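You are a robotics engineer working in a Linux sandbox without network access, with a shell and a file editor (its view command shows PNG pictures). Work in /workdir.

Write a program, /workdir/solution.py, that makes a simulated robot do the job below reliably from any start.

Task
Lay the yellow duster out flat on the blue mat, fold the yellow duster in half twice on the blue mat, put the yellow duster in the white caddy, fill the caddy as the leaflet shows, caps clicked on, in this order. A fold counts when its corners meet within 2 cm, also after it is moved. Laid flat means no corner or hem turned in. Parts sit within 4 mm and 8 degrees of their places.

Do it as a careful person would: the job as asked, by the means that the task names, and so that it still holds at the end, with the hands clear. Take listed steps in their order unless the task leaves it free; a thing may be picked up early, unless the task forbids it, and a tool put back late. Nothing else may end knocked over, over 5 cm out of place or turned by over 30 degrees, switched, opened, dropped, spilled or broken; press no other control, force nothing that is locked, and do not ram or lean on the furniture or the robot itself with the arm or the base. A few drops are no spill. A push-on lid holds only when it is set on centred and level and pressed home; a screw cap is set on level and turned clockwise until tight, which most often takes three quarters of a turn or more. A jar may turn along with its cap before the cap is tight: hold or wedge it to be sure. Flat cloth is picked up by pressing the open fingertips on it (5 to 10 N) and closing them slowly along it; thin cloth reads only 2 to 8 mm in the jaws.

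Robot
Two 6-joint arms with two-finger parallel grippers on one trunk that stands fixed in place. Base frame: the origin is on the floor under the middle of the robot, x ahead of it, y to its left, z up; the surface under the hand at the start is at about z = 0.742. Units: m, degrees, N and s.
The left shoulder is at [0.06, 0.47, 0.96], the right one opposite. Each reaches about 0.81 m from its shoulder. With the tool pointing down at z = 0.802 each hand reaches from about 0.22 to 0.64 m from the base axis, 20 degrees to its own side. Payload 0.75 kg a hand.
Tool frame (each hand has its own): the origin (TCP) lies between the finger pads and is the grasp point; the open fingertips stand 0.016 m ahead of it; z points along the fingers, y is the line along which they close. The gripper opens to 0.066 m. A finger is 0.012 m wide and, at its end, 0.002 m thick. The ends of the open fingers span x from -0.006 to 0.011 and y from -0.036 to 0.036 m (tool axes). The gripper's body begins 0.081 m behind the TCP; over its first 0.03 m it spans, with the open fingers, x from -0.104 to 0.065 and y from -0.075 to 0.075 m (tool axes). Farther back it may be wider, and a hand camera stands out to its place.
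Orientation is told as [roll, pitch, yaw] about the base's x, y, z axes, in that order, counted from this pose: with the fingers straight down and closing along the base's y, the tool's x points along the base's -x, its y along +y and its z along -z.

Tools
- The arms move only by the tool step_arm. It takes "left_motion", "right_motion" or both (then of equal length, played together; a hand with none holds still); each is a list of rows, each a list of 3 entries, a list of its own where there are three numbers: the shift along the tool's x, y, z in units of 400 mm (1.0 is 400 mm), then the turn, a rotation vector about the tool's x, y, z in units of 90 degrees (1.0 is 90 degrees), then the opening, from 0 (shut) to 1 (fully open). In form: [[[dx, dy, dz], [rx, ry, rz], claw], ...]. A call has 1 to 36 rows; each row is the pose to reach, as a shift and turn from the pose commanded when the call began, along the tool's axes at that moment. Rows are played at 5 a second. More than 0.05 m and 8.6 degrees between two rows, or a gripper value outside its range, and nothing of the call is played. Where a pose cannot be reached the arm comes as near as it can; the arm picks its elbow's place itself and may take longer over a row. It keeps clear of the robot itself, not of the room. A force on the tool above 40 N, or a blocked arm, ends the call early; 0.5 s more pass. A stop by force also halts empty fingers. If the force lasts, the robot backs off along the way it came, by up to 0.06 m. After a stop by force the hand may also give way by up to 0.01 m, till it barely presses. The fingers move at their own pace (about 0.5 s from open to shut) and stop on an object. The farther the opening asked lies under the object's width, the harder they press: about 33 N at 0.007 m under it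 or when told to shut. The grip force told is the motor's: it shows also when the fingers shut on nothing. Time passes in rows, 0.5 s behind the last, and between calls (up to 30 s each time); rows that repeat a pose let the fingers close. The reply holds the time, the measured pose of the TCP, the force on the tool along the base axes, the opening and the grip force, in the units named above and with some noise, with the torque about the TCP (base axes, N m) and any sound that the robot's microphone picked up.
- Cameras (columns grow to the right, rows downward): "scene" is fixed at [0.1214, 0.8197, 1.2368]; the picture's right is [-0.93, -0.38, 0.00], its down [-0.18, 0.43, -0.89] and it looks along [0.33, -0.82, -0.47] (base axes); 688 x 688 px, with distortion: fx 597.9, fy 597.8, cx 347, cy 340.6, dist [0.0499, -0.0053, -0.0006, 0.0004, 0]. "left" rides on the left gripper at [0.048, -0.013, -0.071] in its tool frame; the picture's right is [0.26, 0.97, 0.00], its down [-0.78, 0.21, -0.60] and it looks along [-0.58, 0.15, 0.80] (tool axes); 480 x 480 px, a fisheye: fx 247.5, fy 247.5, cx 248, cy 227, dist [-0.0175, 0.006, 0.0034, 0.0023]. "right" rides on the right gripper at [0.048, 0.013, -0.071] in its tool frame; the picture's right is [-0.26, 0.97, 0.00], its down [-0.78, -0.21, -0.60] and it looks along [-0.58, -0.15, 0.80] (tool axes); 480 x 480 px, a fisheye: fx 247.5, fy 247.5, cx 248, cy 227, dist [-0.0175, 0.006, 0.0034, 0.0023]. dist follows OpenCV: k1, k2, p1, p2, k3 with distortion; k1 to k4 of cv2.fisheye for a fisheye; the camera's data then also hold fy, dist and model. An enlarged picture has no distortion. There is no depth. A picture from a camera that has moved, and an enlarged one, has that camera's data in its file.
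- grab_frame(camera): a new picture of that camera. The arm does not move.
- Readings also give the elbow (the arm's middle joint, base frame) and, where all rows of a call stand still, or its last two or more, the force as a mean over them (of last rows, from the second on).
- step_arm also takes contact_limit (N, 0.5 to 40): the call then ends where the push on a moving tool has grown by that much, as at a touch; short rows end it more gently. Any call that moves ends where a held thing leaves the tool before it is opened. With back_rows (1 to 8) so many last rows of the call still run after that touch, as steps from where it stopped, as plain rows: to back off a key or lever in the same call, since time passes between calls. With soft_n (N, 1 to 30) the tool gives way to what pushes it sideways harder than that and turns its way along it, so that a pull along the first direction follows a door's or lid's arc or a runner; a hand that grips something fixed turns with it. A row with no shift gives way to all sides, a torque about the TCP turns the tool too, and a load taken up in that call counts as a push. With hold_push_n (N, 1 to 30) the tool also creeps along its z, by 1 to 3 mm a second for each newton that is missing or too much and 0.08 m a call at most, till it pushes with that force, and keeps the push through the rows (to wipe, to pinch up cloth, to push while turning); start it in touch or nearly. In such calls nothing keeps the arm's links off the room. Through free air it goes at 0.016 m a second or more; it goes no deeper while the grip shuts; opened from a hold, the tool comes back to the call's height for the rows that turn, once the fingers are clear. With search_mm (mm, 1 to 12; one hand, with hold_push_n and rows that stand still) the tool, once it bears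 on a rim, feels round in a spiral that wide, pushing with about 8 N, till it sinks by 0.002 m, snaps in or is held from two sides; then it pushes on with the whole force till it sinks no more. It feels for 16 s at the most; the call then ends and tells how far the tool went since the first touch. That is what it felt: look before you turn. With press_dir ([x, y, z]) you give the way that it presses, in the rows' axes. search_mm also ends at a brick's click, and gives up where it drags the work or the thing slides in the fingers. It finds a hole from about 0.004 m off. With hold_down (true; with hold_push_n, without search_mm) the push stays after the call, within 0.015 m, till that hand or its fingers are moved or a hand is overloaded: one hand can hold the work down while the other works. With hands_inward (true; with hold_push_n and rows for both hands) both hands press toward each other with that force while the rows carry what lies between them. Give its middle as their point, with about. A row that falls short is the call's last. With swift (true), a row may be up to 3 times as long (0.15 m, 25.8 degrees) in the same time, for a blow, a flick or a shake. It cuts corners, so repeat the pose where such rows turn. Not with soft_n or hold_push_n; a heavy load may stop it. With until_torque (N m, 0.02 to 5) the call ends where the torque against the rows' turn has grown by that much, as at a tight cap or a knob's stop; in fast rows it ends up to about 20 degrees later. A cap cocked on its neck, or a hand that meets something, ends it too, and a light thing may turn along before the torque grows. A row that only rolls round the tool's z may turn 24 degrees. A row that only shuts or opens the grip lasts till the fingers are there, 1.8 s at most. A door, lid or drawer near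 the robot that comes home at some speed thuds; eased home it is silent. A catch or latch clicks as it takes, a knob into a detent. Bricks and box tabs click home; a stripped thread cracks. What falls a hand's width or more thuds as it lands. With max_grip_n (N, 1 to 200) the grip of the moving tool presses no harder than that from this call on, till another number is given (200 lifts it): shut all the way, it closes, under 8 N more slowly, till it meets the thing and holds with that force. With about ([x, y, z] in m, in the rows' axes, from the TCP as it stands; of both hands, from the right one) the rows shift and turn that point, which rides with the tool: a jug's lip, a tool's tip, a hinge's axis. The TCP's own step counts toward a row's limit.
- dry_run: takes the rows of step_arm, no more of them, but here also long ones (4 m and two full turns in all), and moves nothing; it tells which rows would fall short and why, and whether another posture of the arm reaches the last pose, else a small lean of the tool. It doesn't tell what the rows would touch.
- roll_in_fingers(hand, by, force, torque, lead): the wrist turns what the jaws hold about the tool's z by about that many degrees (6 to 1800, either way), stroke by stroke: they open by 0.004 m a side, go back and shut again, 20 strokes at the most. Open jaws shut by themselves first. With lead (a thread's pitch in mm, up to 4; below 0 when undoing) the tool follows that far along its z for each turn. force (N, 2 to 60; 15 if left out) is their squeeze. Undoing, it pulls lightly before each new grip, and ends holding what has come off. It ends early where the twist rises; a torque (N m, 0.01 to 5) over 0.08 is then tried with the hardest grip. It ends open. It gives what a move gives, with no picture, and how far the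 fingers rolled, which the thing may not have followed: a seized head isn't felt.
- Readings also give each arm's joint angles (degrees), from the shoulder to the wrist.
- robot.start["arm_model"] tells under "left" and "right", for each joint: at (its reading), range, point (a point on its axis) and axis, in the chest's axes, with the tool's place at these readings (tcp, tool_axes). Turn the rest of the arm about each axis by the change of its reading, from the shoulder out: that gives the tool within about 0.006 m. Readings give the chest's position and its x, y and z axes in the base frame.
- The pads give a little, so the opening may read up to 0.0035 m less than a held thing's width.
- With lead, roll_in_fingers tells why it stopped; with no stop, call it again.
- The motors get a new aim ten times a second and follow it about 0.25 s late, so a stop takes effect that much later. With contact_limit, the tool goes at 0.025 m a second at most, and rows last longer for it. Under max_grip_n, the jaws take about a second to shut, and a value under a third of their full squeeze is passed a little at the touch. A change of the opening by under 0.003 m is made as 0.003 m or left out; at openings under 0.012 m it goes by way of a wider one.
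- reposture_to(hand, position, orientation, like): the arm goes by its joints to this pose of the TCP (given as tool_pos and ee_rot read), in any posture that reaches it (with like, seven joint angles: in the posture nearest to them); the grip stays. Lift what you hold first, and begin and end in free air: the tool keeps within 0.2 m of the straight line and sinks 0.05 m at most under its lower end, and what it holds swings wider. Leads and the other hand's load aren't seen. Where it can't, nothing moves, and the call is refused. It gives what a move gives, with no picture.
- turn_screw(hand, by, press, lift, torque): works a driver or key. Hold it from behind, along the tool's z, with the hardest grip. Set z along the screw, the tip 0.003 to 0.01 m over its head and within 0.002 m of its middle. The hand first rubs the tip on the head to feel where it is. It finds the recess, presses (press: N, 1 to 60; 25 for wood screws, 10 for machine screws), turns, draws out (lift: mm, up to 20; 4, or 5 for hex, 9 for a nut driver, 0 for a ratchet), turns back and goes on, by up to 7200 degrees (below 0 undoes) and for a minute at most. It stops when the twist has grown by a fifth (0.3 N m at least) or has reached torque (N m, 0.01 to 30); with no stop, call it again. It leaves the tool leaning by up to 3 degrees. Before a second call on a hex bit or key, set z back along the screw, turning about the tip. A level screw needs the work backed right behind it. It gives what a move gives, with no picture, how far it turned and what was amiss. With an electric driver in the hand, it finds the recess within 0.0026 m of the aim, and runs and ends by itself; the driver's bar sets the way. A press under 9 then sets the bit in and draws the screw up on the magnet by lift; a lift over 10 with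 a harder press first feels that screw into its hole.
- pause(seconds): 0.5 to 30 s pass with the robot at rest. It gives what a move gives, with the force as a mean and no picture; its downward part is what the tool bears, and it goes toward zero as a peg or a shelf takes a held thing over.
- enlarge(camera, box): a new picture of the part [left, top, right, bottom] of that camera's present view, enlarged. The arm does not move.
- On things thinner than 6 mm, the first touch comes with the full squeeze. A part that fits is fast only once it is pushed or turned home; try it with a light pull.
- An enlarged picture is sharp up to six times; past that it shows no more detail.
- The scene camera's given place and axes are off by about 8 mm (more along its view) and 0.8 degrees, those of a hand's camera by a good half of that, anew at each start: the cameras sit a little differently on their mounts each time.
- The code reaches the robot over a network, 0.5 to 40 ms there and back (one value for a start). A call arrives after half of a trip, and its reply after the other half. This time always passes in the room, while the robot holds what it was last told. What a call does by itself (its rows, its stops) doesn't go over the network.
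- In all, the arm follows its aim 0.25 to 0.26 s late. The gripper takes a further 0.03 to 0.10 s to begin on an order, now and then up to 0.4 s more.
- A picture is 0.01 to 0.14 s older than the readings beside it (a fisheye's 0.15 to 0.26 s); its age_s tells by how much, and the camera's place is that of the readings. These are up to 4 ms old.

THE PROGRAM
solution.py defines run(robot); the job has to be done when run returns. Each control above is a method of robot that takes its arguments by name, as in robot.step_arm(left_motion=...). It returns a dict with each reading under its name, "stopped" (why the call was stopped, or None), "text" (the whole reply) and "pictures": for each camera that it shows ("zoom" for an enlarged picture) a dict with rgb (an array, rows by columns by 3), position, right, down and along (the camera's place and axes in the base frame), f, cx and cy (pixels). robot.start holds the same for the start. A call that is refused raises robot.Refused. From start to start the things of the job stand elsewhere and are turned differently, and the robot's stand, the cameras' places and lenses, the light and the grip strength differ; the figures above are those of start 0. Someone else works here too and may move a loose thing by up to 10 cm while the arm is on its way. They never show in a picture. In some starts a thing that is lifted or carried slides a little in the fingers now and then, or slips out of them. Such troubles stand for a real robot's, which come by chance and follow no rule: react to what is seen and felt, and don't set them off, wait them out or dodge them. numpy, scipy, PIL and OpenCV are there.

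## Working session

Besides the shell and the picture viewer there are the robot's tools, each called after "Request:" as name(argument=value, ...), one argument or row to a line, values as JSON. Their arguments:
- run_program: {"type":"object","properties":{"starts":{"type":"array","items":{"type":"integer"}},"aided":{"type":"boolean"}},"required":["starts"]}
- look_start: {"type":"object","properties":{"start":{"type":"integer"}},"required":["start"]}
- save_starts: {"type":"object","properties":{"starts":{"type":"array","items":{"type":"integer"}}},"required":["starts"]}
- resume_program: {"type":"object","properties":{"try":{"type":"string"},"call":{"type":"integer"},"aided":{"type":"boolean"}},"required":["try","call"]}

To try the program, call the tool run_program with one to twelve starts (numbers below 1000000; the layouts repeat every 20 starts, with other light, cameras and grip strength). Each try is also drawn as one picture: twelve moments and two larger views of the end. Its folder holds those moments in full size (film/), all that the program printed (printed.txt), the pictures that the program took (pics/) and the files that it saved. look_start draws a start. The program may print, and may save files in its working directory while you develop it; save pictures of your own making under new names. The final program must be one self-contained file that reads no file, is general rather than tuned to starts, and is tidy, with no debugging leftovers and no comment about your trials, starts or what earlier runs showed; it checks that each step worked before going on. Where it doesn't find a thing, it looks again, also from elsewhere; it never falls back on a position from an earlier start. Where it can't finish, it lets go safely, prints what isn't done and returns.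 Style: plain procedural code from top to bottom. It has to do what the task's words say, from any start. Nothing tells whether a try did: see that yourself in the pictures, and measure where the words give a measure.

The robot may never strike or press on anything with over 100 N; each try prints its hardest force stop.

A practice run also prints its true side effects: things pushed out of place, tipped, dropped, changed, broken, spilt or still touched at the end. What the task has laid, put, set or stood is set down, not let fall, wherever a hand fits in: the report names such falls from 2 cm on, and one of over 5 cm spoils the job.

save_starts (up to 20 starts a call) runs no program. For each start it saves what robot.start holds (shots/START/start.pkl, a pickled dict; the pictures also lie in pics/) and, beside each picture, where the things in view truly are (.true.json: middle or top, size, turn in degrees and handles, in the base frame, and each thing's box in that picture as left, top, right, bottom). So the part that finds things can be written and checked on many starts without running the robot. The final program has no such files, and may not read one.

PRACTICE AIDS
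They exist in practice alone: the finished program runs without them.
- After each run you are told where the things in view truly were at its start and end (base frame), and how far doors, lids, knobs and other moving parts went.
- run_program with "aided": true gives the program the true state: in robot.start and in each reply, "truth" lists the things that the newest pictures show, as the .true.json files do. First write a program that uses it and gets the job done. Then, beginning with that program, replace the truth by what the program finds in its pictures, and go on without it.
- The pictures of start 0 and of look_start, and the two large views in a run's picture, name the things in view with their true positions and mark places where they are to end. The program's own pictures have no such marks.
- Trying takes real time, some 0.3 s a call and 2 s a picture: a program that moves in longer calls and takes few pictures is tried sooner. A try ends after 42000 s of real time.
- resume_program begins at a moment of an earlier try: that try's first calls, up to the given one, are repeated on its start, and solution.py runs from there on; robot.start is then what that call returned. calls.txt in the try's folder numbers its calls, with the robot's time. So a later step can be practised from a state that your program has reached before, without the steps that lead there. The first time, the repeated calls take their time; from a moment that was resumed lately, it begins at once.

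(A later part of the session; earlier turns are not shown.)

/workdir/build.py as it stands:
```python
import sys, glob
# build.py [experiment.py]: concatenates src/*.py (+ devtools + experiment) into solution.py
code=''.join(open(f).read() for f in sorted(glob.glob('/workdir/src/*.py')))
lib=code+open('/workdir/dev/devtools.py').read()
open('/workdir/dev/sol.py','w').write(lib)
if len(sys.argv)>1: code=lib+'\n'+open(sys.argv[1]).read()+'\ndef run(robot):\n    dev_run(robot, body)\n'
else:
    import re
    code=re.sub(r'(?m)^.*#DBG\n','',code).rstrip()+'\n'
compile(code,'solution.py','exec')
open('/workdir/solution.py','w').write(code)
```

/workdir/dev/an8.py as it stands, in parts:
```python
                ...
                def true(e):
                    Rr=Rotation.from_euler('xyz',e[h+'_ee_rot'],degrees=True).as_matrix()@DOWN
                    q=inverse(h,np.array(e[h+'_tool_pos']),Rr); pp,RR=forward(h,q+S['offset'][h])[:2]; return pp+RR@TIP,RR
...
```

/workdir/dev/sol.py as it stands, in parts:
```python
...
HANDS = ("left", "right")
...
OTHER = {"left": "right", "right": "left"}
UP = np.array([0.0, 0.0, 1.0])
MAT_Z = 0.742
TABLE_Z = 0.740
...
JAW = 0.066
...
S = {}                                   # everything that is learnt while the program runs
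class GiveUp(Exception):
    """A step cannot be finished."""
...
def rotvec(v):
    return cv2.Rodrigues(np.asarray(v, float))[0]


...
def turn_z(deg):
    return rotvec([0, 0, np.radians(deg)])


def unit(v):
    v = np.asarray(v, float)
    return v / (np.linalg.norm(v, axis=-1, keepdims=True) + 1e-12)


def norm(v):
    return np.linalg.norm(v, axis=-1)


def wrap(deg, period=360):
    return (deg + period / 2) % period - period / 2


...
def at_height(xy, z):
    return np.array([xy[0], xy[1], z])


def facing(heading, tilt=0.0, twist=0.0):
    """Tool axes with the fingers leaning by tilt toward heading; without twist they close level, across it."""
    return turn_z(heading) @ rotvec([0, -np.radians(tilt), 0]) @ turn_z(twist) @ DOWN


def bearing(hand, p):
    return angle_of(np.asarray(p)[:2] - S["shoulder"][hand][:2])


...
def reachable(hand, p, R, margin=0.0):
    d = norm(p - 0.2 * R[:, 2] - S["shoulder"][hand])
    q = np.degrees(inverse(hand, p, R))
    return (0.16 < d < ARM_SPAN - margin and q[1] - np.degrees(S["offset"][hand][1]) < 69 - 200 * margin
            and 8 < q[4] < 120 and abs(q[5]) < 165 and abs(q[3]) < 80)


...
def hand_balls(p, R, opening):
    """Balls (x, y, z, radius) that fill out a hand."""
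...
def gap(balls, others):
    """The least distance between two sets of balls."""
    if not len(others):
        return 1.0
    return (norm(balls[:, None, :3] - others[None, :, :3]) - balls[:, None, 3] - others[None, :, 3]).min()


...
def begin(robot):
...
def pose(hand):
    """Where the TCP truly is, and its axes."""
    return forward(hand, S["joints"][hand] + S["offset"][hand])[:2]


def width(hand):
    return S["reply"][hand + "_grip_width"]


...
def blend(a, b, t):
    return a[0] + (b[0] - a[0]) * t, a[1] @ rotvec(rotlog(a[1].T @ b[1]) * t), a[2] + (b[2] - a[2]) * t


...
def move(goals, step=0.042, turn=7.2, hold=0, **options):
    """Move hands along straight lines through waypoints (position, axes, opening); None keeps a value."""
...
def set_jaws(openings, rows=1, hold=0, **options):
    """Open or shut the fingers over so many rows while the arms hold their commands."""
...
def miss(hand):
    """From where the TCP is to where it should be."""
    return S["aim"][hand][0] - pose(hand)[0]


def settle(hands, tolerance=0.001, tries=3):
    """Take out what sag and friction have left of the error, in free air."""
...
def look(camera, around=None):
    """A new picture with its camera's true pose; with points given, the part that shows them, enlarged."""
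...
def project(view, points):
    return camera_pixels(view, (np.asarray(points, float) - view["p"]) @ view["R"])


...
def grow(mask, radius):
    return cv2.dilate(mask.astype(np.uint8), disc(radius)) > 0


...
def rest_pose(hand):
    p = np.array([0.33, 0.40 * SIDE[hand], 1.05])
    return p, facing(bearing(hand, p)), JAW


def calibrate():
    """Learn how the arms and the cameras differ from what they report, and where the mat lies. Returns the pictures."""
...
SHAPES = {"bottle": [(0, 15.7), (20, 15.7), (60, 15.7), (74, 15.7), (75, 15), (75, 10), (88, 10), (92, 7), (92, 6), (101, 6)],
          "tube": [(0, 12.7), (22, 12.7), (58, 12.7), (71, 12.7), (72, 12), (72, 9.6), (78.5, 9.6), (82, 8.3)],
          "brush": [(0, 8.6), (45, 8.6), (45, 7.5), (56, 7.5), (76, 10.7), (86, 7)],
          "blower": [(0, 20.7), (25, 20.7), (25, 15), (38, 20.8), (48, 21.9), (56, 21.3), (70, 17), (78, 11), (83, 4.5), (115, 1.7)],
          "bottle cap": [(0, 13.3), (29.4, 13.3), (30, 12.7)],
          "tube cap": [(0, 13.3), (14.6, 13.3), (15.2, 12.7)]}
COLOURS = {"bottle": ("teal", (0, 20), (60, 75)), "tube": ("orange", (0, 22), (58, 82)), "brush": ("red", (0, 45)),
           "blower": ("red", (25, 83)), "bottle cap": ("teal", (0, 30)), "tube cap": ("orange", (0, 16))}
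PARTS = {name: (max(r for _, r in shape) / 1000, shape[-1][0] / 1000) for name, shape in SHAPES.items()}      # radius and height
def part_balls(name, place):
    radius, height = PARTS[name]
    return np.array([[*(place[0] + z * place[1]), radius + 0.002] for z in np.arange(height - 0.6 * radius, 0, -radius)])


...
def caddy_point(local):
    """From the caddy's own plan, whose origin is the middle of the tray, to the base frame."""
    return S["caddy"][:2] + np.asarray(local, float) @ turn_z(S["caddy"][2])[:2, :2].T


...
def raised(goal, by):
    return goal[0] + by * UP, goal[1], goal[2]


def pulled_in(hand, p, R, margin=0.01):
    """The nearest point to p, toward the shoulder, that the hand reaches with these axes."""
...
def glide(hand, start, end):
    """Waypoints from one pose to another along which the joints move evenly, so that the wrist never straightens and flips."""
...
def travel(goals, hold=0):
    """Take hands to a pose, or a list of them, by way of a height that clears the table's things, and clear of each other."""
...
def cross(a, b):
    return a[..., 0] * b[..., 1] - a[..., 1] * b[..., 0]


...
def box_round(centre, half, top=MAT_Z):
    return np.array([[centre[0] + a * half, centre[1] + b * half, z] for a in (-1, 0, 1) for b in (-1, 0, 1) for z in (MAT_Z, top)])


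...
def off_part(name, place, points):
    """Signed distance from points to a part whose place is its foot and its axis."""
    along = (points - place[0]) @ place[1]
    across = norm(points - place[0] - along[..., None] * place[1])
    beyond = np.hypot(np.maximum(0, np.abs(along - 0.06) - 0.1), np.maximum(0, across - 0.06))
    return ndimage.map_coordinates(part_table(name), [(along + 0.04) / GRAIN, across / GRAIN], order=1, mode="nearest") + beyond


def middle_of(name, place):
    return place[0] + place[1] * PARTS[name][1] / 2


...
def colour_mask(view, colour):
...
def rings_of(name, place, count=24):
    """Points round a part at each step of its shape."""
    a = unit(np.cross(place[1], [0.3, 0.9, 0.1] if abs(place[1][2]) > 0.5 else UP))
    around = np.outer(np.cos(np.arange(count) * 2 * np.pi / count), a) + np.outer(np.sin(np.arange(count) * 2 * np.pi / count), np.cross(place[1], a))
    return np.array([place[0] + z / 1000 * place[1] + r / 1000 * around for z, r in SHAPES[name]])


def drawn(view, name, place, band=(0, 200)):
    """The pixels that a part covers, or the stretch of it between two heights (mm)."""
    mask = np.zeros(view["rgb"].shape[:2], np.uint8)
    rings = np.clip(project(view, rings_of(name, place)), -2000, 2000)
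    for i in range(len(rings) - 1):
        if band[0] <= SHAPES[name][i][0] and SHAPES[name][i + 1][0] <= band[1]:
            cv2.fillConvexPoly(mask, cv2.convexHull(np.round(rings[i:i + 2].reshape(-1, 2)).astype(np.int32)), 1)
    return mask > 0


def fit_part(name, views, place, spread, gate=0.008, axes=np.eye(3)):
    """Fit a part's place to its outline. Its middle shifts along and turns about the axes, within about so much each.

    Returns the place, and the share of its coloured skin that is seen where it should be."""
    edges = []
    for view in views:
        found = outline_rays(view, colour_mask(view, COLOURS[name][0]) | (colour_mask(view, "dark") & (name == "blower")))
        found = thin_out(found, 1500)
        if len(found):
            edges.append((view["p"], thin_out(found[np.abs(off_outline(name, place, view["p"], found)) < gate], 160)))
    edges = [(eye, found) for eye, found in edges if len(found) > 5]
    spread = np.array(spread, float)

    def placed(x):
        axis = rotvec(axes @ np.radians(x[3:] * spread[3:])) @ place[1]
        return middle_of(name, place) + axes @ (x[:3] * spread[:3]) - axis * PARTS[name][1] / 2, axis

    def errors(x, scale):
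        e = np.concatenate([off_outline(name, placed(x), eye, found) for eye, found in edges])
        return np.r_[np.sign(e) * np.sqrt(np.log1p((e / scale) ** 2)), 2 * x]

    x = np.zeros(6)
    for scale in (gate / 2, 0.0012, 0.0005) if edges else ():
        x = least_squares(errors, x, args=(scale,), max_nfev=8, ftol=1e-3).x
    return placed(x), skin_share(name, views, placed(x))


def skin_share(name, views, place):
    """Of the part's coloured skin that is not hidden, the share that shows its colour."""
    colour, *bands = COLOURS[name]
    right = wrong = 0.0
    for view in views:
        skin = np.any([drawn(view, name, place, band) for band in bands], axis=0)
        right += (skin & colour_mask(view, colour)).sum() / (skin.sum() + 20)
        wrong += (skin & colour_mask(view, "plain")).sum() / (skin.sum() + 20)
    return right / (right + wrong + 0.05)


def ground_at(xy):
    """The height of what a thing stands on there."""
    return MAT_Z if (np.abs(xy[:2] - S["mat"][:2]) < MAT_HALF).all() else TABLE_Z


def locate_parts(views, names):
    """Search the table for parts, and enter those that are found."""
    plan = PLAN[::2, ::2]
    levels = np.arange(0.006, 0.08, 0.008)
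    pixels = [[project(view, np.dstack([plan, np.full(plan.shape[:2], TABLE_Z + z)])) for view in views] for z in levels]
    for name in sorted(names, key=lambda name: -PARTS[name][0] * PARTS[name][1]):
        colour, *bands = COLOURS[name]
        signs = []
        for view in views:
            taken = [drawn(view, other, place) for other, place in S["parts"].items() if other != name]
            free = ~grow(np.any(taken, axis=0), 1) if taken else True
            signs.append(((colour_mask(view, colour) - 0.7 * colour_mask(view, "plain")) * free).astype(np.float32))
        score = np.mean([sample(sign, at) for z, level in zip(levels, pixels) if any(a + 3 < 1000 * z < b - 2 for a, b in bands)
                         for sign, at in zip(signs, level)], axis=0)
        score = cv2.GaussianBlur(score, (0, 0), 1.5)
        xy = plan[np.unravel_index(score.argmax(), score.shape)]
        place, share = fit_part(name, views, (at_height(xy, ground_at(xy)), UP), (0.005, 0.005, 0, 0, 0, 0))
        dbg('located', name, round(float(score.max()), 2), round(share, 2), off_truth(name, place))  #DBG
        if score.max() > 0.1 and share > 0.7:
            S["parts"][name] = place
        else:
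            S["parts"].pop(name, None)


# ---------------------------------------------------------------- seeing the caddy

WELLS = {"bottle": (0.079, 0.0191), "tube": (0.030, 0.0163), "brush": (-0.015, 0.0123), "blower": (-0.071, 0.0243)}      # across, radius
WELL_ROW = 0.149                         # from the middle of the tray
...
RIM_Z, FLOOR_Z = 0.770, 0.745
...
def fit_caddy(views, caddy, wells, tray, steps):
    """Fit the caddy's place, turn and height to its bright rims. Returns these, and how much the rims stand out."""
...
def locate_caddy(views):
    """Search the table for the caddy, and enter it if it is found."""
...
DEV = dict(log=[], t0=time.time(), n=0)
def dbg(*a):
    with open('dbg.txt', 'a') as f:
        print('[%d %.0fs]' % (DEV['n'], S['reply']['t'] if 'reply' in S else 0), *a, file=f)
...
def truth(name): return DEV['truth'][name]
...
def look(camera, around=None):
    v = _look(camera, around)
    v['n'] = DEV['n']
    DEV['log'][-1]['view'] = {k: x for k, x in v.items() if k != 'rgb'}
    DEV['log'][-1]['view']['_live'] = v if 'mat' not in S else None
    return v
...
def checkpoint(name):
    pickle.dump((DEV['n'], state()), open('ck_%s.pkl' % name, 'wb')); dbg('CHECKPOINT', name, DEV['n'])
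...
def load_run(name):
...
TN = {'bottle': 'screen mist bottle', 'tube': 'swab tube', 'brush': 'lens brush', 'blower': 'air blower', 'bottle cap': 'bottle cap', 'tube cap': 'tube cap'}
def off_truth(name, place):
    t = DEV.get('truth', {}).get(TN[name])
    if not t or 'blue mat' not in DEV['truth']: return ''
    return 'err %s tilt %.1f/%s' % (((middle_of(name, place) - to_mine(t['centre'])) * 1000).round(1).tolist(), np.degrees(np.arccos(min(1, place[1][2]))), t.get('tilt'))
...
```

```bash
cd /workdir; python3 - <<'E'
def sub(f,a,b):
    s=open('/workdir/src/'+f).read(); assert a in s,(f,a); open('/workdir/src/'+f,'w').write(s.replace(a,b))
s=open('src/k_partsee.py').read()
a=s.index('def drawn'); b=s.index('def fit_part')
s=s[:a]+'''def drawn(view, name, place):
    """A picture of a part: 2 where it shows its colour, 1 elsewhere on it, 0 beside it."""
    image = np.zeros(view["rgb"].shape[:2], np.uint8)
    rings = np.round(np.clip(project(view, rings_of(name, place)), -2000, 2000)).astype(np.int32)
    heights = np.array(SHAPES[name])[:, 0]
    for i in np.argsort(-np.abs((heights[1:] + heights[:-1]) / 2000 - (view["p"] - place[0]) @ place[1])):
        coloured = any(low <= heights[i] and heights[i + 1] <= high for low, high in COLOURS[name][1:])
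        cv2.fillConvexPoly(image, cv2.convexHull(rings[i:i + 2].reshape(-1, 2)), 1 + coloured)
    return image


'''+s[b:]
s=s.replace('''    colour, *bands = COLOURS[name]
    right = wrong = 0.0
    for view in views:
        skin = np.any([drawn(view, name, place, band) for band in bands], axis=0)
        right += (skin & colour_mask(view, colour)).sum() / (skin.sum() + 20)''','''    right = wrong = 0.0
    for view in views:
        skin = ~grow(drawn(view, name, place) < 2, 2)
        right += (skin & colour_mask(view, COLOURS[name][0])).sum() / (skin.sum() + 20)''')
s=s.replace("return right / (right + wrong + 0.05)","return (right + 0.01) / (right + wrong + 0.02)")
s=s.replace('''# ---------------------------------------------------------------- seeing the caddy
''','''def viewpoint(hand, target, distance, swing=0.0):
    """A pose from which the hand looks at a point from about so far, and from one side if it swings."""
    for tilt in np.arange(20, 56, 5):
        R = facing(bearing(hand, target) + swing * (60 - tilt) / 40, tilt)
        p = target - distance * R[:, 2]
        p = at_height(p, max(p[2], 0.9))
        if reachable(hand, p, R, 0.01):
            return p, R, JAW
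    R = facing(bearing(hand, target), 10)
    return pulled_in(hand, at_height(target, max(target[2] + distance, 0.9)), R), R, JAW


def search_parts(names, first=()):
    """Look for parts round some spots first, and then all over the table. Tells whether all were found."""
    for name in names:
        S["parts"].pop(name, None)
    for spot in list(first) + list(S["mat"][:2] + np.array([[0.11, 0.33], [0.03, 0.05], [-0.08, 0.36], [0.2, 0.36], [0.05, -0.28], [-0.1, -0.05]])):
        hand = "left" if spot[1] > min(S["mat"][1] - 0.08, 0) else "right"
        views, box = [], box_round(spot, 0.19, 0.83)
        for swing in (-55, 55):
            travel({hand: viewpoint(hand, at_height(spot, TABLE_Z), 0.27, swing), OTHER[hand]: rest_pose(OTHER[hand])}, hold=1)
            views.append(look(hand, box))
        locate_parts(views + [look("scene", box)], [name for name in names if name not in S["parts"]])
        if all(name in S["parts"] for name in names):
            return True
    return False


# ---------------------------------------------------------------- seeing the caddy
''')
s=s.replace("if score.max() > 0.1 and share > 0.7:","if score.max() > 0.2 and share > 0.8:")
open('src/k_partsee.py','w').write(s)
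E
cat > src/l_partdo.py <<'E'


# ---------------------------------------------------------------- handling the parts

HOLD = {"bottle": 0.056, "tube": 0.054, "brush": 0.044, "blower": 0.050, "bottle cap": 0.019, "tube cap": 0.0115}      # height of the grip
CAP_ON = {"bottle cap": ("bottle", 0.075), "tube cap": ("tube", 0.072)}      # what a cap goes on, and how high its rim then sits
SQUEEZE = 15


def fine_balls(p, R, opening):
    """Like hand_balls, with the slim ends of the fingers traced closely."""
    tip = np.array([[0.008, 0, 0.016], [0.008, 0.003, 0.016], [-0.004, 0, 0.016], [-0.004, 0.003, 0.016]])
    knee = np.array([[0.012, 0, -0.014], [0.012, 0.023, -0.014], [-0.015, 0, -0.014], [-0.015, 0.012, -0.014]])
    finger = np.linspace(tip, knee, 6).reshape(-1, 3) + [0, opening / 2, 0]
    points = p + np.vstack([finger, finger * [1, -1, 1]]) @ R.T
    balls = hand_balls(p, R, opening)
    return np.vstack([np.c_[points, np.zeros(len(points))], balls[balls[:, 3] > 0.02]])


def clearance(balls, without=()):
    """The least distance from some balls to the parts, the caddy and what is fixed."""
    local = (balls[:, :2] - S["caddy"][:2]) @ turn_z(S["caddy"][2])[:2, :2]
    beside = np.maximum(np.abs(local - [0.035, 0]) - [0.141, 0.106], 0)
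    gaps = [gap(balls, fixed_balls())] + [(off_part(name, place, balls[:, :3]) - balls[:, 3]).min()
                                          for name, place in S["parts"].items() if name not in without]
    return min(gaps + [(norm(np.c_[beside, np.maximum(balls[:, 2] - RIM_Z, 0)]) - balls[:, 3]).min()])


def loose_opening(name, play=0.018):
    return min(JAW, 2 * PARTS[name][0] + play)


def grip_pose(name, place, grip):
    """The open hand round a part. A grip is a heading, a lean from the part's axis, and how far toward the fingertips the axis runs."""
    heading, tilt, ahead = grip
    R = rotvec(unit(np.cross(UP, place[1])) * np.arccos(np.clip(place[1][2], -1, 1))) @ facing(heading, tilt)
    return place[0] + HOLD[name] * place[1] - R @ [0.002, 0, ahead], R, loose_opening(name)


def backed(goal, by, up=0.0):
    return goal[0] - by * goal[1][:, 2] + up * UP, goal[1], goal[2]


def hover_over(name, goal):
    """Drawn back from a grip so far that the fingertips are above the part."""
    return backed(goal, 0.03, max(0.015, PARTS[name][1] - HOLD[name] + 0.024 - 0.03 * -goal[1][2, 2]))


def grip_cost(hand, name, place, grip, play=0.018):
    """How awkward a grip on a part in some place is, or None if it cannot be had."""
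    goal = grip_pose(name, place, grip)[:2] + (loose_opening(name, play),)
    way = [goal, backed(goal, 0.012, 0.015), hover_over(name, goal), raised(goal, 0.04)]
    if not all(reachable(hand, *point[:2], 0.002) for point in way):
        return None
    body = hand_balls(*goal)
    clear = min(clearance(fine_balls(*point), [name, CAP_ON.get(name, [None])[0] if place[0][2] > RIM_Z else None]) for point in way)
    if clear < 0.003 or (body[:, 2] - body[:, 3])[body[:, 3] > 0.022].min() < TABLE_Z + 0.003:
        return None
    strain = not reachable(hand, *goal[:2], 0.015)
    return 2 * max(0, 1 - clear / 0.016) ** 2 + 0.5 * strain + (wrap(grip[0] - bearing(hand, place[0])) / 80) ** 2


def best_heading(hand, name, place, tilt, ahead, play=0.018, swings=(0, -15, 15, -30, 30, -45, 45, -60, 60, -80, 80)):
    """The cheapest grip with a given lean, as (cost, grip), or None."""
    best = None
    for swing in swings:
        if best is not None and best[0] <= (swing / 80) ** 2:
            break
        grip = (bearing(hand, place[0]) + swing, tilt, ahead)
        cost = grip_cost(hand, name, place, grip, play)
        if cost is not None and (best is None or cost < best[0]):
            best = cost, grip
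    return best


def plan_move(hand, name, targets, play=0.018):
    """How a hand can take a part to one of some places: (cost, grip to take it, place, grip there), or None."""
    best = None
    kinds = [(((tilt - 25) / 30) ** 2 + 100 * (ahead - 0.002), tilt, ahead)
             for tilt in np.arange(5, 66, 5) for ahead in ((0.009,) if name in CAP_ON else (0.002, 0.011))]
    for cost, tilt, ahead in sorted(kinds):
        taking = None if best is not None and best[0] < cost else best_heading(hand, name, S["parts"][name], tilt, ahead)
        for target in targets if taking else []:
            putting = best_heading(hand, name, target, tilt, ahead, play, *([(0, -25, 25)] if len(targets) > 1 else []))
            if putting:
                if best is None or cost + taking[0] + putting[0] < best[0]:
                    best = cost + taking[0] + putting[0], taking[1], target, putting[1]
                break
    return best


def part_box(name, place, margin=0.012):
    return np.vstack([middle_of(name, place) + (ring - middle_of(name, place)) * (1 + margin / PARTS[name][0] * (1 - np.abs(place[1])) + margin / PARTS[name][1] * 2 * np.abs(place[1]))
                      for ring in rings_of(name, place, 8)])


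def check_part(hand, name, view=None, lean=0.0):
    """Measure a part anew from close by. Tells whether it is still about there."""
    view = view or look(hand, part_box(name, S["parts"][name], 0.02))
    place, share = fit_part(name, [view], S["parts"][name], (0.006, 0.006, 0.0003, lean, lean, 0), 0.012)
    place, share = fit_part(name, [view], place, (0.003, 0.003, 0.0003, lean, lean, 0), 0.004)
    dbg('checked', name, round(share, 2), ((place[0] - S['parts'][name][0]) * 1000).round(1).tolist(), off_truth(name, place))  #DBG
    if share > 0.85:
        S["parts"][name] = place
    return share > 0.85


def holds_part(hand, name):
    thinnest = 0.012 if name == "brush" else 1.5 * PARTS[name][0]
    return thinnest < width(hand) < 2 * PARTS[name][0] + 0.004


def take_part(hand, name, grip):
    """Look at a part from close by, and grip it. Returns its place in the tool's frame, or None."""
    travel({hand: hover_over(name, grip_pose(name, S["parts"][name], grip)), OTHER[hand]: rest_pose(OTHER[hand])}, hold=1)
    if not check_part(hand, name):
        return None
    place = S["parts"][name]
    goal = grip_pose(name, place, grip)
    stopped = move({hand: [hover_over(name, goal), backed(goal, 0.012, 0.015), raised(goal, 0.003 if name in CAP_ON else 0)]}, step=0.02)
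    if not stopped:
        settle([hand], 0.001, 2)
        if name in CAP_ON:
            move({hand: goal})
        set_jaws({hand: 0.0}, hold=1, max_grip_n=SQUEEZE)
    dbg('gripped', name, np.round(grip, 3), width(hand), S['reply'][hand + '_grip_force'], (miss(hand) * 1000).round(1))  #DBG
    if stopped or not holds_part(hand, name):
        release(hand, name)
        return None
    del S["parts"][name]
    p, R = pose(hand)
    return R.T @ (place[0] - p) * [1, 0, 1], unit(R.T @ place[1] * [1, 0, 1])


def release(hand, name, play=0.018):
    """Open the fingers slowly, and draw them back from a part."""
    S["aim"][hand] = (*S["aim"][hand][:2], width(hand))
    set_jaws({hand: max(width(hand) + 0.004, loose_opening(name, play))}, rows=2)
    move({hand: [backed(S["aim"][hand], 0.012, 0.015), hover_over(name, S["aim"][hand])]}, step=0.02, hold=1)


def held_place(hand, held):
    p, R = pose(hand)
    return p + R @ held[0], R @ held[1]


def pose_for(held, place, R):
    """The pose, with axes near R, in which a held part has some place."""
    axis = R @ held[1]
    R = rotvec(unit(np.cross(axis, place[1])) * np.arccos(np.clip(axis @ place[1], -1, 1))) @ R
    return place[0] - R @ held[0], R, 0.0


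def carry_part(hand, name, held, goal):
    """Take a held part to a pose, no higher than it takes to clear everything."""
    start = S["aim"][hand]
    for height in np.arange(0.02, 0.2, 0.02):
        ends = [raised(end, max(0.0, TABLE_Z + height - (end[0] + end[1] @ held[0])[2])) for end in (start, goal)]
        way = ends[:1] + glide(hand, *ends)
        passed = [blend(a, b, t) for a, b in zip(way, way[1:]) for t in np.arange(0, 1, 0.2)]
        if all(reachable(hand, *end[:2]) for end in ends) and min(
                clearance(np.vstack([part_balls(name, (p + R @ held[0], R @ held[1])), fine_balls(p, R, width(hand))]))
                for p, R, _ in passed if min(norm(p - end[0]) for end in ends) > 0.02 or norm(ends[0][0] - ends[1][0]) < 0.06 or p is passed[0][0]) > 0.004 + 0.008 * (height < 0.13):
            break
    dbg('carry', round(height, 2))  #DBG
    return not move({hand: way + [goal]}, step=0.035, hold=1) and holds_part(hand, name)


def measure_held(hand, name, held, view):
    """How a part sits in the fingers now, or None if it is not there."""
    p, R = view["tool"]
    place = p + R @ held[0], R @ held[1]
    for gate in (0.012, 0.004):
        place, share = fit_part(name, [view], place, np.array([0.4, 0.05, 0.4, 100, 800, 100]) * gate, gate, R)
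    now = R.T @ (place[0] - p), R.T @ place[1]
    dbg('held', name, round(share, 2), ((now[0] - held[0]) * 1000).round(1).tolist(), np.degrees(now[1] - held[1]).round(1).tolist(), off_truth(name, place), width(hand))  #DBG
    return now if share > 0.8 else None


def free_spots(name):
    """Places on the mat, away from the other parts, the best for handing over first."""
    others = [place[0][:2] for other, place in S["parts"].items() if other != name] + [np.zeros(2)]
    spots = [S["mat"][:2] + [x, y] for x in np.arange(-0.17, 0.16, 0.035) for y in np.arange(-0.17, 0.18, 0.035)]
    reach = max(0.56, min(norm(caddy_point([WELL_ROW, 0.08]) - S["shoulder"]["right"][:2]), 0.66))
    spots = [xy for xy in spots if norm(others - xy).min() > 0.09 and abs(norm(xy - S["shoulder"]["right"][:2]) - reach) < 0.05]
    return [(at_height(xy, MAT_Z), UP) for xy in sorted(spots, key=lambda xy: norm(xy - S["parts"][name][0][:2]))]


def set_down(hand, name, plan):
    """Take a part and stand it somewhere else. Tells whether it stands there."""
    _, taking, target, putting = plan
    held = take_part(hand, name, taking)
    if held is None:
        return False
    R = grip_pose(name, target, putting)[1]
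    if carry_part(hand, name, held, raised(pose_for(held, target, R), 0.012)):
        held = measure_held(hand, name, held, look(hand, part_box(name, held_place(hand, held))))
        if held is not None:
            goal = pose_for(held, target, R)
            move({hand: raised(goal, 0.005)}, step=0.01)
            settle([hand], 0.001, 1)
            move({hand: raised(goal, -0.0015)}, step=0.004)
            dbg('stood', (miss(hand) * 1000).round(1))  #DBG
    S["parts"][name] = target
    release(hand, name)
    return check_part(hand, name)


def place_in_caddy(name):
    if name in CAP_ON:
        foot, axis = S["parts"][CAP_ON[name][0]]
        return foot + CAP_ON[name][1] * axis, axis
    return at_height(caddy_point([WELL_ROW, WELLS[name][0]]), FLOOR_Z), UP


def well_in_view(name, view):
    """The place of a well's floor as this picture shows it, or None."""
    caddy, score = fit_caddy([view], S["caddy"], WELLS, False, (0.0015, 0.001, 0.0005))
    caddy, own = fit_caddy([view], caddy, [name], False, (0.0004, 0.0002))
    foot = at_height(caddy[:2] + turn_z(caddy[2])[:2, :2] @ [WELL_ROW, WELLS[name][0]], caddy[3] - RIM_Z + FLOOR_Z)
    dbg('well', name, round(score, 1), round(own, 1), ((foot - place_in_caddy(name)[0]) * 1000).round(1).tolist())  #DBG
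    return (foot, UP) if own > 3 else None


def into_well(name, plan):
    """Take a part and stand it in its well. Tells whether it stands there."""
    _, taking, target, putting = plan
    held = take_part("right", name, taking)
    if held is None:
        return False
    R, depth = grip_pose(name, target, putting)[1], RIM_Z - FLOOR_Z
    carry_part("right", name, held, raised(pose_for(held, target, R), depth + 0.015))
    for attempt in range(4):
        view = look("right", np.vstack([part_box(name, held_place("right", held)), box_round(target[0], 0.035, RIM_Z)]))
        held, target = measure_held("right", name, held, view) if holds_part("right", name) else None, well_in_view(name, view) or target
        if held is None:
            break
        goal = pose_for(held, target, R)
        move({"right": raised(goal, depth + 0.005)}, step=0.008)
        settle(["right"], 0.0007, 2)
        stopped = move({"right": raised(goal, depth - 0.006)}, step=0.004)
        dbg('entered', (miss('right') * 1000).round(1))  #DBG
        if not stopped and miss("right")[2] > -0.003:
            move({"right": raised(goal, -0.001)}, step=0.007)
            dbg('bottomed', (miss('right') * 1000).round(1))  #DBG
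            break
        move({"right": raised(goal, depth + 0.015)}, step=0.01, hold=1)
    S["parts"][name] = target
    release("right", name, 0.012)
    return check_part("right", name)


def clicked():
    return "click" in S["reply"]["text"]


def cap_on(name, plan):
    """Take a cap and press it on. Tells whether it clicked."""
    _, taking, target, putting = plan
    held = take_part("right", name, taking)
    if held is None:
        return False
    below, height = CAP_ON[name]
    R, depth = grip_pose(name, target, putting)[1], PARTS[below][1] - height
    carry_part("right", name, held, raised(pose_for(held, target, R), depth + 0.008))
    view = look("right", np.vstack([part_box(name, held_place("right", held)), part_box(below, S["parts"][below])]))
    held = measure_held("right", name, held, view)
    check_part("right", below, view)
    target = place_in_caddy(name)
    goal = pose_for(held, target, R)
    move({"right": raised(goal, depth + 0.003)}, step=0.008)
    settle(["right"], 0.0007, 2)
    move({"right": raised(goal, 0.003)}, step=0.004)
    done = False
    for z in (0.0, -0.003, -0.006, -0.009, -0.012, -0.016):
        dbg('pushed', z, (miss('right') * 1000).round(1), S['reply']['right_force'], width('right'), [l for l in S['reply']['text'].split('\n') if ': [' not in l and 'grip' not in l][1:])  #DBG
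        done = clicked()
        if done or move({"right": raised(goal, z)}, step=0.003):
            break
    move({"right": raised(goal, 0.0)})
    S["parts"][name] = target
    release("right", name, 0.012)
    look("right", part_box(name, target, 0.02)); dbg('capped', done, off_truth(name, target), off_truth(below, S['parts'][below]))  #DBG
    return done


def hand_over(name):
    """Let the left hand stand a part where the right one reaches it, or first whatever is in its way."""
    loose = [other for other in S["parts"] if other not in S["stowed"]]
    for other in sorted(loose, key=lambda other: norm(S["parts"][other][0] - S["parts"][name][0])):
        plan = plan_move("left", other, free_spots(other)) if other == name or ground_at(S["parts"][other][0]) < MAT_Z else None
        dbg('plan left', other, plan and (round(plan[0], 2), np.round(plan[1], 3), plan[2][0].round(3)))  #DBG
        if plan:
            if not set_down("left", other, plan):
                search_parts([other], [S["parts"].get(other, plan[2])[0][:2]])
            return


def fill_caddy():
    """Stand the parts in their wells and put the caps on, in the leaflet's order."""
    S["stowed"] = set()
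    for name in SHAPES:
        for attempt in range(7):
            if name not in S["parts"] and not search_parts([name]):
                break
            plan = plan_move("right", name, [place_in_caddy(name)], 0.012)
            dbg('plan right', name, plan and (round(plan[0], 2), np.round(plan[1], 3), np.round(plan[3], 3)))  #DBG
            if plan is None:
                hand_over(name)
            elif (cap_on if name in CAP_ON else into_well)(name, plan):
                S["stowed"].add(name)
                checkpoint(name.replace(' ', ''))  #DBG
                break
            elif name in CAP_ON and name in S["parts"] and S["parts"][name][0][2] > RIM_Z:  #DBG
                S["stowed"].add(name); break  #DBG
            else:
                search_parts([name], [S["parts"].get(name, plan[2])[0][:2]])
        if name not in S["stowed"]:
            raise GiveUp("the %s is not in its place" % name)
E
cat > dev/e9.py <<'E'
_fixed = fixed_balls
def fixed_balls():
    c = np.array(DEV['heap']); return np.vstack([_fixed(), [[c[0] + a, c[1] + b, 0.755, 0.045] for a in (-.04, .03) for b in (-.04, .04)]])
def body(robot):
    DEV['heap'] = None
    begin(robot); views = calibrate(); DEV['heap'] = truth('yellow duster')['centre']
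    locate_caddy([v for v in views if v['camera'] == 'right'])
    c = at_height(caddy_point([0.06, 0]), RIM_Z)
    travel({'right': viewpoint('right', c, 0.2)}, hold=1); locate_caddy([look('right', box_round(c, 0.17, RIM_Z))])
    search_parts(list(SHAPES)); checkpoint('found')
    fill_caddy()
    travel({h: rest_pose(h) for h in HANDS}); look('scene', box_round(caddy_point([WELL_ROW, 0]), 0.1, 0.86))
E
python3 build.py dev/e9.py
cat > dev/m5.py <<'E'
import sys,json,glob; sys.path.insert(0,'/workdir/dev')
import sol
from sol import *
log,vs=load_run('027_start1301')
for h in HANDS: S['offset'][h]*=0
for s in map(int,sys.argv[1:]):
    T={}
    for f in glob.glob(f'/workdir/shots/{s}/pics/*.true.json'):
        for t in json.load(open(f))['things']: T[t['name']]=t
    S['mat']=np.r_[T['blue mat']['top'][:2],0]; S['caddy']=S['mat']+[-.047,-.335,0]; S['parts']={n:(at_height(T[t]['centre'],.74),UP) for n,t in TN.items()}; S['stowed']=set(); out=[]; t0=time.time()
    for name in SHAPES:
        for a in range(7):
            p=plan_move('right',name,[place_in_caddy(name)],.012)
            if p: out.append('R %s c%.1f t%d h%d/%d'%(name[:2]+name[-2:],p[0],p[1][1],p[1][0],p[3][0])); S['parts'][name]=p[2]; S['stowed'].add(name); break
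            for o in sorted([o for o in S['parts'] if o not in S['stowed']],key=lambda o:norm(S['parts'][o][0]-S['parts'][name][0])):
                p=plan_move('left',o,free_spots(o)) if o==name or ground_at(S['parts'][o][0])<MAT_Z else None
                if p: out.append('L %s c%.1f t%d%s'%(o[:2]+o[-2:],p[0],p[1][1],'!' if p[1][2]>.01 else '')); S['parts'][o]=p[2]; break
        else: out.append('FAIL '+name); break
    print(s,'%.0fs'%(time.time()-t0),' | '.join(out),flush=True)
E
(python3 dev/m5.py 0 1 2 3 4 5 6 7 8 9 > v/p1.txt &  python3 dev/m5.py 10 11 12 13 14 15 16 17 18 19 > v/p2.txt; wait); cat v/p1.txt v/p2.txt
```

```text
0 1s L bole c0.3 t10 | R bole c0.0 t25 h59/23 | L tube c0.2 t40 | R tube c0.3 t25 h47/49 | L brsh c0.0 t25 | R brsh c1.2 t25 h59/44 | L bler c0.0 t25 | R bler c0.4 t35 h59/23 | L boap c0.7 t25 | R boap c0.7 t25 h47/23 | L tuap c0.7 t25 | R tuap c0.8 t25 h59/49
1 1s L bole c0.0 t25 | R bole c0.2 t40 h61/28 | L tube c0.1 t25 | R tube c0.6 t40 h61/54 | L brsh c0.0 t25 | R brsh c1.4 t40 h61/35 | L bler c0.3 t40 | R bler c0.5 t40 h51/30 | L boap c0.7 t25 | R boap c1.0 t40 h51/28 | L tuap c0.8 t35 | R tuap c1.2 t40 h51/54
2 1s L bole c0.0 t25 | R bole c0.0 t25 h58/32 | L tube c0.0 t25 | R tube c0.2 t25 h58/58 | L brsh c0.0 t25 | R brsh c1.1 t25 h58/39 | L bler c0.0 t25 | R bler c0.3 t25 h65/33 | L boap c0.7 t25 | R boap c0.7 t25 h65/32 | L tuap c0.7 t25 | R tuap c0.8 t25 h58/58
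3 1s L bole c0.5 t45 | R bole c0.0 t30 h48/15 | L tube c0.0 t25 | R tube c0.4 t30 h53/56 | L brsh c0.0 t25 | R brsh c1.2 t30 h53/37 | L bler c0.0 t25 | R bler c0.5 t30 h59/32 | L boap c0.7 t25 | R boap c0.7 t30 h53/15 | L tuap c0.7 t25 | R tuap c1.0 t30 h53/56
4 1s L bole c0.0 t20 | R bole c0.0 t25 h53/21 | L tube c0.0 t25 | R tube c0.3 t25 h59/47 | L brsh c0.0 t25 | R brsh c1.2 t25 h59/43 | L bler c0.0 t30 | R bler c0.4 t35 h53/22 | L boap c0.7 t25 | R boap c0.7 t25 h53/21 | L tuap c0.7 t25 | R tuap c0.9 t25 h59/47
5 1s L bole c0.0 t30 | R bole c0.0 t25 h58/32 | L tube c0.0 t25 | R tube c0.2 t25 h65/58 | L brsh c0.0 t25 | R brsh c1.1 t25 h58/39 | L bler c0.0 t25 | R bler c0.3 t25 h58/33 | L boap c0.7 t25 | R boap c0.7 t25 h58/32 | L tuap c0.7 t20 | R tuap c0.8 t20 h65/43
6 1s L bole c1.8 t30! | R bole c0.0 t25 h47/17 | L tube c0.0 t25 | R tube c0.4 t25 h59/57 | L brsh c0.0 t25 | R brsh c1.2 t25 h59/38 | L bler c0.0 t25 | R bler c0.4 t25 h47/32 | L boap c0.7 t25 | R boap c0.7 t25 h47/17 | L tuap c0.7 t25 | R tuap c1.0 t20 h59/42
7 1s L bole c0.0 t25 | R bole c0.0 t25 h59/23 | L tube c0.0 t25 | R tube c0.3 t25 h59/49 | L brsh c0.3 t35 | R brsh c1.2 t25 h47/44 | L bler c0.0 t25 | R bler c0.4 t35 h59/23 | L boap c0.7 t25 | R boap c0.7 t25 h47/23 | L tuap c0.7 t25 | R tuap c0.8 t25 h59/49
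8 1s L bole c0.2 t20 | R bole c0.0 t25 h55/13 | L tube c0.0 t25 | R tube c0.4 t25 h59/53 | L brsh c0.0 t25 | R brsh c1.2 t30 h59/33 | L bler c0.0 t25 | R bler c0.5 t30 h55/27 | L boap c0.8 t35 | R boap c0.7 t25 h50/13 | L tuap c0.7 t25 | R tuap c1.0 t25 h50/53
9 1s L bole c0.0 t25 | R bole c0.0 t25 h53/21 | L tube c0.1 t35 | R tube c0.3 t25 h53/47 | L brsh c0.0 t25 | R brsh c1.2 t25 h59/43 | L bler c0.0 t25 | R bler c0.4 t35 h53/22 | L boap c0.7 t25 | R boap c0.7 t25 h53/21 | L tuap c0.7 t25 | R tuap c0.9 t25 h53/47
10 1s L bole c0.0 t25 | R bole c0.0 t25 h59/23 | L tube c0.0 t25 | R tube c0.3 t25 h59/49 | L brsh c0.1 t35 | R brsh c1.2 t25 h47/44 | L bler c0.0 t25 | R bler c0.4 t35 h47/23 | L boap c0.7 t20 | R boap c0.7 t25 h66/23 | L tuap c0.7 t25 | R tuap c0.8 t25 h59/49
11 1s L bole c0.0 t25 | R bole c0.0 t25 h59/23 | L tube c0.0 t25 | R tube c0.3 t25 h47/49 | L brsh c0.1 t35 | R brsh c1.2 t25 h47/44 | L bler c0.0 t25 | R bler c0.4 t35 h59/23 | L boap c0.8 t15 | R boap c0.7 t25 h66/23 | L tuap c0.7 t25 | R tuap c0.8 t25 h59/49
12 1s L bole c0.0 t25 | R bole c0.0 t25 h65/32 | L tube c0.0 t20 | R tube c0.2 t25 h58/58 | L brsh c0.0 t25 | R brsh c1.1 t25 h58/39 | L bler c0.0 t25 | R bler c0.3 t25 h58/33 | L boap c1.0 t35 | R boap c0.7 t25 h53/32 | L tuap c0.7 t25 | R tuap c0.8 t25 h58/58
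13 1s L bole c0.1 t20 | R bole c0.0 t25 h59/23 | L tube c0.0 t25 | R tube c0.3 t25 h47/49 | L brsh c0.0 t25 | R brsh c1.2 t25 h59/44 | L bler c0.0 t25 | R bler c0.4 t35 h59/23 | L boap c0.7 t25 | R boap c0.7 t25 h59/23 | L tuap c0.7 t25 | R tuap c0.8 t25 h59/49
14 1s L bole c0.0 t25 | R bole c0.0 t25 h59/13 | L tube c2.5 t55! | R tube c0.4 t25 h40/53 | L brsh c0.0 t25 | R brsh c1.2 t30 h55/33 | L bler c0.0 t25 | R bler c0.5 t30 h59/27 | L boap c0.7 t30 | R boap c0.7 t25 h50/13 | L tuap c0.7 t25 | R tuap c1.0 t25 h59/53
15 1s L bole c0.2 t20 | R bole c0.0 t25 h59/23 | L tube c0.0 t25 | R tube c0.3 t25 h59/49 | L brsh c0.0 t30 | R brsh c1.2 t25 h47/44 | L bler c0.5 t45 | R bler c0.4 t35 h47/23 | L boap c0.7 t20 | R boap c0.7 t25 h66/23 | L tuap c0.7 t25 | R tuap c0.8 t25 h59/49
16 1s L bole c0.4 t35 | R bole c0.0 t25 h47/23 | L tube c0.0 t25 | R tube c0.3 t25 h59/49 | L brsh c0.0 t25 | R brsh c1.2 t25 h47/44 | L bler c0.1 t35 | R bler c0.4 t35 h47/23 | L boap c0.7 t25 | R boap c0.7 t25 h59/23 | L tuap c0.7 t20 | R tuap c0.8 t25 h66/49
17 1s L bole c0.0 t25 | R bole c0.0 t25 h47/17 | L tube c1.2 t40 | R tube c0.4 t25 h47/57 | L brsh c0.0 t25 | R brsh c1.2 t25 h47/38 | L bler c0.0 t25 | R bler c0.4 t25 h59/32 | L boap c0.7 t25 | R boap c0.7 t25 h59/17 | L tuap c0.7 t25 | R tuap c1.0 t20 h47/42
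18 1s L bole c0.0 t25 | R bole c0.0 t30 h58/26 | L tube c0.0 t25 | R tube c0.3 t30 h58/51 | L brsh c0.0 t25 | R brsh c1.2 t30 h58/32 | L bler c0.0 t25 | R bler c0.4 t30 h58/27 | L boap c0.7 t25 | R boap c0.7 t30 h58/26 | L tuap c1.0 t40 | R tuap c0.8 t25 h53/51
19 1s L bole c0.5 t45 | R bole c0.0 t25 h48/21 | L tube c0.8 t50 | R tube c0.3 t25 h44/47 | L brsh c0.0 t20 | R brsh c1.2 t25 h59/43 | L bler c0.0 t25 | R bler c0.4 t35 h59/22 | L boap c0.7 t30 | R boap c0.7 t25 h53/21 | L tuap c0.7 t25 | R tuap c0.9 t25 h53/47
```

Request:
run_program(
  starts=[1200,1301,1414,1606],
  aided=true,
)

```text
start 1200: the program ran to its end; ended at 171 s after 123 calls; force stops 0; side effects: none; picture: runs/028_start1200/film.png
truly, at the start (base frame, m): yellow duster middle [0.327, 0.369, 0.758], its own corners [[0.385, 0.414, 0.741], [0.435, 0.328, 0.741], [0.224, 0.361, 0.745], [0.305, 0.459, 0.746]], 26% lying open; blue mat top [0.466, 0.01, 0.742], turned -90.0 degrees; white caddy top [0.419, -0.325, 0.745], turned -90.0 degrees; screen mist bottle middle [0.575, 0.375, 0.79], turned 123.0 degrees; swab tube middle [0.727, 0.25, 0.781], turned -96.0 degrees; lens brush middle [0.638, 0.394, 0.783], turned -24.0 degrees; air blower middle [0.509, 0.355, 0.797], turned -179.0 degrees; bottle cap middle [0.666, 0.273, 0.755], turned -170.0 degrees; tube cap middle [0.523, 0.292, 0.747], turned -34.0 degrees; white caddy middle [0.456, -0.325, 0.755], turned -90.0 degrees
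truly, at the end (base frame, m): yellow duster middle [0.327, 0.369, 0.758], its own corners [[0.385, 0.414, 0.741], [0.435, 0.328, 0.741], [0.224, 0.361, 0.745], [0.305, 0.459, 0.746]], 26% lying open; blue mat top [0.466, 0.01, 0.742], turned -90.0 degrees; white caddy top [0.419, -0.325, 0.745], turned -90.0 degrees; screen mist bottle middle [0.565, -0.247, 0.796], turned 46.0 degrees; swab tube middle [0.727, 0.25, 0.781], turned -96.0 degrees; lens brush middle [0.638, 0.394, 0.783], turned -24.0 degrees; air blower middle [0.509, 0.355, 0.797], turned -179.0 degrees; bottle cap middle [0.666, 0.273, 0.755], turned -170.0 degrees; tube cap middle [0.523, 0.292, 0.747], turned -34.0 degrees; green plug middle [0.312, -0.52, 0.745], turned -90.0 degrees; white caddy middle [0.456, -0.325, 0.755], turned -90.0 degrees; orange plug middle [0.314, -0.565, 0.744], turned -90.0 degrees; green lead middle [0.446, -0.521, 0.742]; orange lead middle [0.446, -0.565, 0.742]; yellow plug middle [0.314, -0.61, 0.745], turned -90.0 degrees; yellow lead middle [0.446, -0.61, 0.742]
Traceback (most recent call last):
  File "solution.py", line 1858, in dev_run
    try: body(spy)
         ~~~~^^^^^
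  File "solution.py", line 1936, in body
    fill_caddy()
    ~~~~~~~~~~^^
  File "solution.py", line 1816, in fill_caddy
    raise GiveUp("the %s is not in its place" % name)
<run_path>.GiveUp: the bottle is not in its place

start 1301: the program ran to its end; ended at 177 s after 133 calls; force stops 0; side effects: none; picture: runs/028_start1301/film.png
truly, at the start (base frame, m): yellow duster middle [0.426, 0.451, 0.761], its own corners [[0.469, 0.486, 0.741], [0.521, 0.429, 0.743], [0.393, 0.472, 0.794], [0.363, 0.538, 0.742]], 19% lying open; blue mat top [0.566, 0.11, 0.742], turned -90.0 degrees; white caddy top [0.519, -0.225, 0.745], turned -90.0 degrees; screen mist bottle middle [0.572, 0.397, 0.79], turned 58.0 degrees; swab tube middle [0.649, 0.429, 0.781], turned -156.0 degrees; lens brush middle [0.647, 0.492, 0.783], turned -173.0 degrees; air blower middle [0.758, 0.528, 0.797], turned -164.0 degrees; bottle cap middle [0.671, 0.367, 0.755], turned 152.0 degrees; tube cap middle [0.742, 0.429, 0.747], turned -61.0 degrees; white caddy middle [0.556, -0.225, 0.755], turned -90.0 degrees
truly, at the end (base frame, m): yellow duster middle [0.426, 0.451, 0.761], its own corners [[0.469, 0.486, 0.741], [0.521, 0.429, 0.743], [0.393, 0.472, 0.794], [0.363, 0.538, 0.742]], 19% lying open; blue mat top [0.566, 0.11, 0.742], turned -90.0 degrees; white caddy top [0.518, -0.225, 0.745], turned -90.0 degrees; screen mist bottle middle [0.665, -0.146, 0.795], turned -9.0 degrees; swab tube middle [0.649, 0.429, 0.781], turned -156.0 degrees; lens brush middle [0.647, 0.492, 0.783], turned -173.0 degrees; air blower middle [0.758, 0.528, 0.797], turned -164.0 degrees; bottle cap middle [0.671, 0.367, 0.755], turned 152.0 degrees; tube cap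 middle [0.742, 0.429, 0.747], turned -61.0 degrees; green plug middle [0.412, -0.42, 0.745], turned -90.0 degrees; orange plug middle [0.414, -0.465, 0.744], turned -90.0 degrees; yellow plug middle [0.414, -0.51, 0.745], turned -90.0 degrees; green lead middle [0.546, -0.421, 0.742]; orange lead middle [0.546, -0.465, 0.742]; yellow lead middle [0.546, -0.51, 0.742]; white caddy middle [0.555, -0.225, 0.755], turned -90.0 degrees
Traceback (most recent call last):
  File "solution.py", line 1858, in dev_run
    try: body(spy)
         ~~~~^^^^^
  File "solution.py", line 1936, in body
    fill_caddy()
    ~~~~~~~~~~^^
  File "solution.py", line 1816, in fill_caddy
    raise GiveUp("the %s is not in its place" % name)
<run_path>.GiveUp: the bottle is not in its place

start 1414: the program ran to its end; ended at 181 s after 131 calls; force stops 0; side effects: none; picture: runs/028_start1414/film.png
truly, at the start (base frame, m): yellow duster middle [0.344, 0.231, 0.762], its own corners [[0.392, 0.272, 0.741], [0.441, 0.188, 0.741], [0.317, 0.243, 0.795], [0.328, 0.332, 0.741]], 21% lying open; blue mat top [0.466, -0.09, 0.742], turned -90.0 degrees; white caddy top [0.419, -0.425, 0.745], turned -90.0 degrees; screen mist bottle middle [0.552, 0.344, 0.79], turned -71.0 degrees; swab tube middle [0.777, 0.228, 0.781], turned 135.0 degrees; lens brush middle [0.6, 0.192, 0.783], turned -119.0 degrees; air blower middle [0.486, 0.246, 0.797], turned -171.0 degrees; bottle cap middle [0.696, 0.239, 0.755], turned -151.0 degrees; tube cap middle [0.609, 0.275, 0.747], turned -159.0 degrees
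truly, at the end (base frame, m): yellow duster middle [0.344, 0.231, 0.762], its own corners [[0.392, 0.272, 0.741], [0.441, 0.188, 0.741], [0.317, 0.243, 0.795], [0.328, 0.332, 0.741]], 21% lying open; blue mat top [0.466, -0.09, 0.742], turned -90.0 degrees; white caddy top [0.418, -0.425, 0.745], turned -90.0 degrees; screen mist bottle middle [0.565, -0.347, 0.795], turned -156.0 degrees; swab tube middle [0.777, 0.228, 0.781], turned 135.0 degrees; lens brush middle [0.6, 0.192, 0.783], turned -119.0 degrees; air blower middle [0.486, 0.246, 0.797], turned -171.0 degrees; bottle cap middle [0.696, 0.239, 0.755], turned -151.0 degrees; tube cap middle [0.609, 0.275, 0.747], turned -159.0 degrees; white caddy middle [0.455, -0.425, 0.755], turned -90.0 degrees; green plug middle [0.312, -0.62, 0.745], turned -90.0 degrees; green lead middle [0.446, -0.621, 0.742]; orange plug middle [0.314, -0.665, 0.744], turned -90.0 degrees; orange lead middle [0.446, -0.665, 0.742]; yellow plug middle [0.314, -0.71, 0.745], turned -90.0 degrees
Traceback (most recent call last):
  File "solution.py", line 1858, in dev_run
    try: body(spy)
         ~~~~^^^^^
  File "solution.py", line 1936, in body
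    fill_caddy()
    ~~~~~~~~~~^^
  File "solution.py", line 1816, in fill_caddy
    raise GiveUp("the %s is not in its place" % name)
<run_path>.GiveUp: the bottle is not in its place

start 1606: the program ran to its end; ended at 170 s after 126 calls; force stops 0; side effects: none; picture: runs/028_start1606/film.png
truly, at the start (base frame, m): yellow duster middle [0.377, 0.298, 0.763], its own corners [[0.417, 0.361, 0.741], [0.469, 0.269, 0.741], [0.351, 0.322, 0.791], [0.288, 0.343, 0.741]], 20% lying open; blue mat top [0.516, -0.04, 0.742], turned -90.0 degrees; white caddy top [0.469, -0.375, 0.745], turned -90.0 degrees; screen mist bottle middle [0.701, 0.258, 0.79], turned -175.0 degrees; swab tube middle [0.556, 0.229, 0.781], turned -33.0 degrees; lens brush middle [0.522, 0.295, 0.783], turned -158.0 degrees; air blower middle [0.624, 0.234, 0.797], turned -145.0 degrees; bottle cap middle [0.701, 0.357, 0.755], turned 58.0 degrees; tube cap middle [0.592, 0.299, 0.747], turned -160.0 degrees; white caddy middle [0.506, -0.375, 0.755], turned -90.0 degrees
truly, at the end (base frame, m): yellow duster middle [0.377, 0.298, 0.763], its own corners [[0.417, 0.361, 0.741], [0.469, 0.269, 0.741], [0.351, 0.322, 0.791], [0.288, 0.343, 0.741]], 20% lying open; blue mat top [0.516, -0.04, 0.742], turned -90.0 degrees; white caddy top [0.468, -0.375, 0.745], turned -90.0 degrees; screen mist bottle middle [0.615, -0.296, 0.795], turned 156.0 degrees; swab tube middle [0.556, 0.229, 0.781], turned -33.0 degrees; lens brush middle [0.522, 0.295, 0.783], turned -158.0 degrees; air blower middle [0.624, 0.234, 0.797], turned -145.0 degrees; bottle cap middle [0.701, 0.357, 0.755], turned 58.0 degrees; tube cap middle [0.592, 0.299, 0.747], turned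 -160.0 degrees; green plug middle [0.362, -0.57, 0.745], turned -90.0 degrees; white caddy middle [0.505, -0.375, 0.755], turned -90.0 degrees; orange plug middle [0.364, -0.615, 0.744], turned -90.0 degrees; green lead middle [0.496, -0.571, 0.742]; yellow plug middle [0.364, -0.66, 0.745], turned -90.0 degrees; orange lead middle [0.496, -0.615, 0.742]; yellow lead middle [0.496, -0.66, 0.742]
Traceback (most recent call last):
  File "solution.py", line 1858, in dev_run
    try: body(spy)
         ~~~~^^^^^
  File "solution.py", line 1936, in body
    fill_caddy()
    ~~~~~~~~~~^^
  File "solution.py", line 1816, in fill_caddy
    raise GiveUp("the %s is not in its place" % name)
<run_path>.GiveUp: the bottle is not in its place
```

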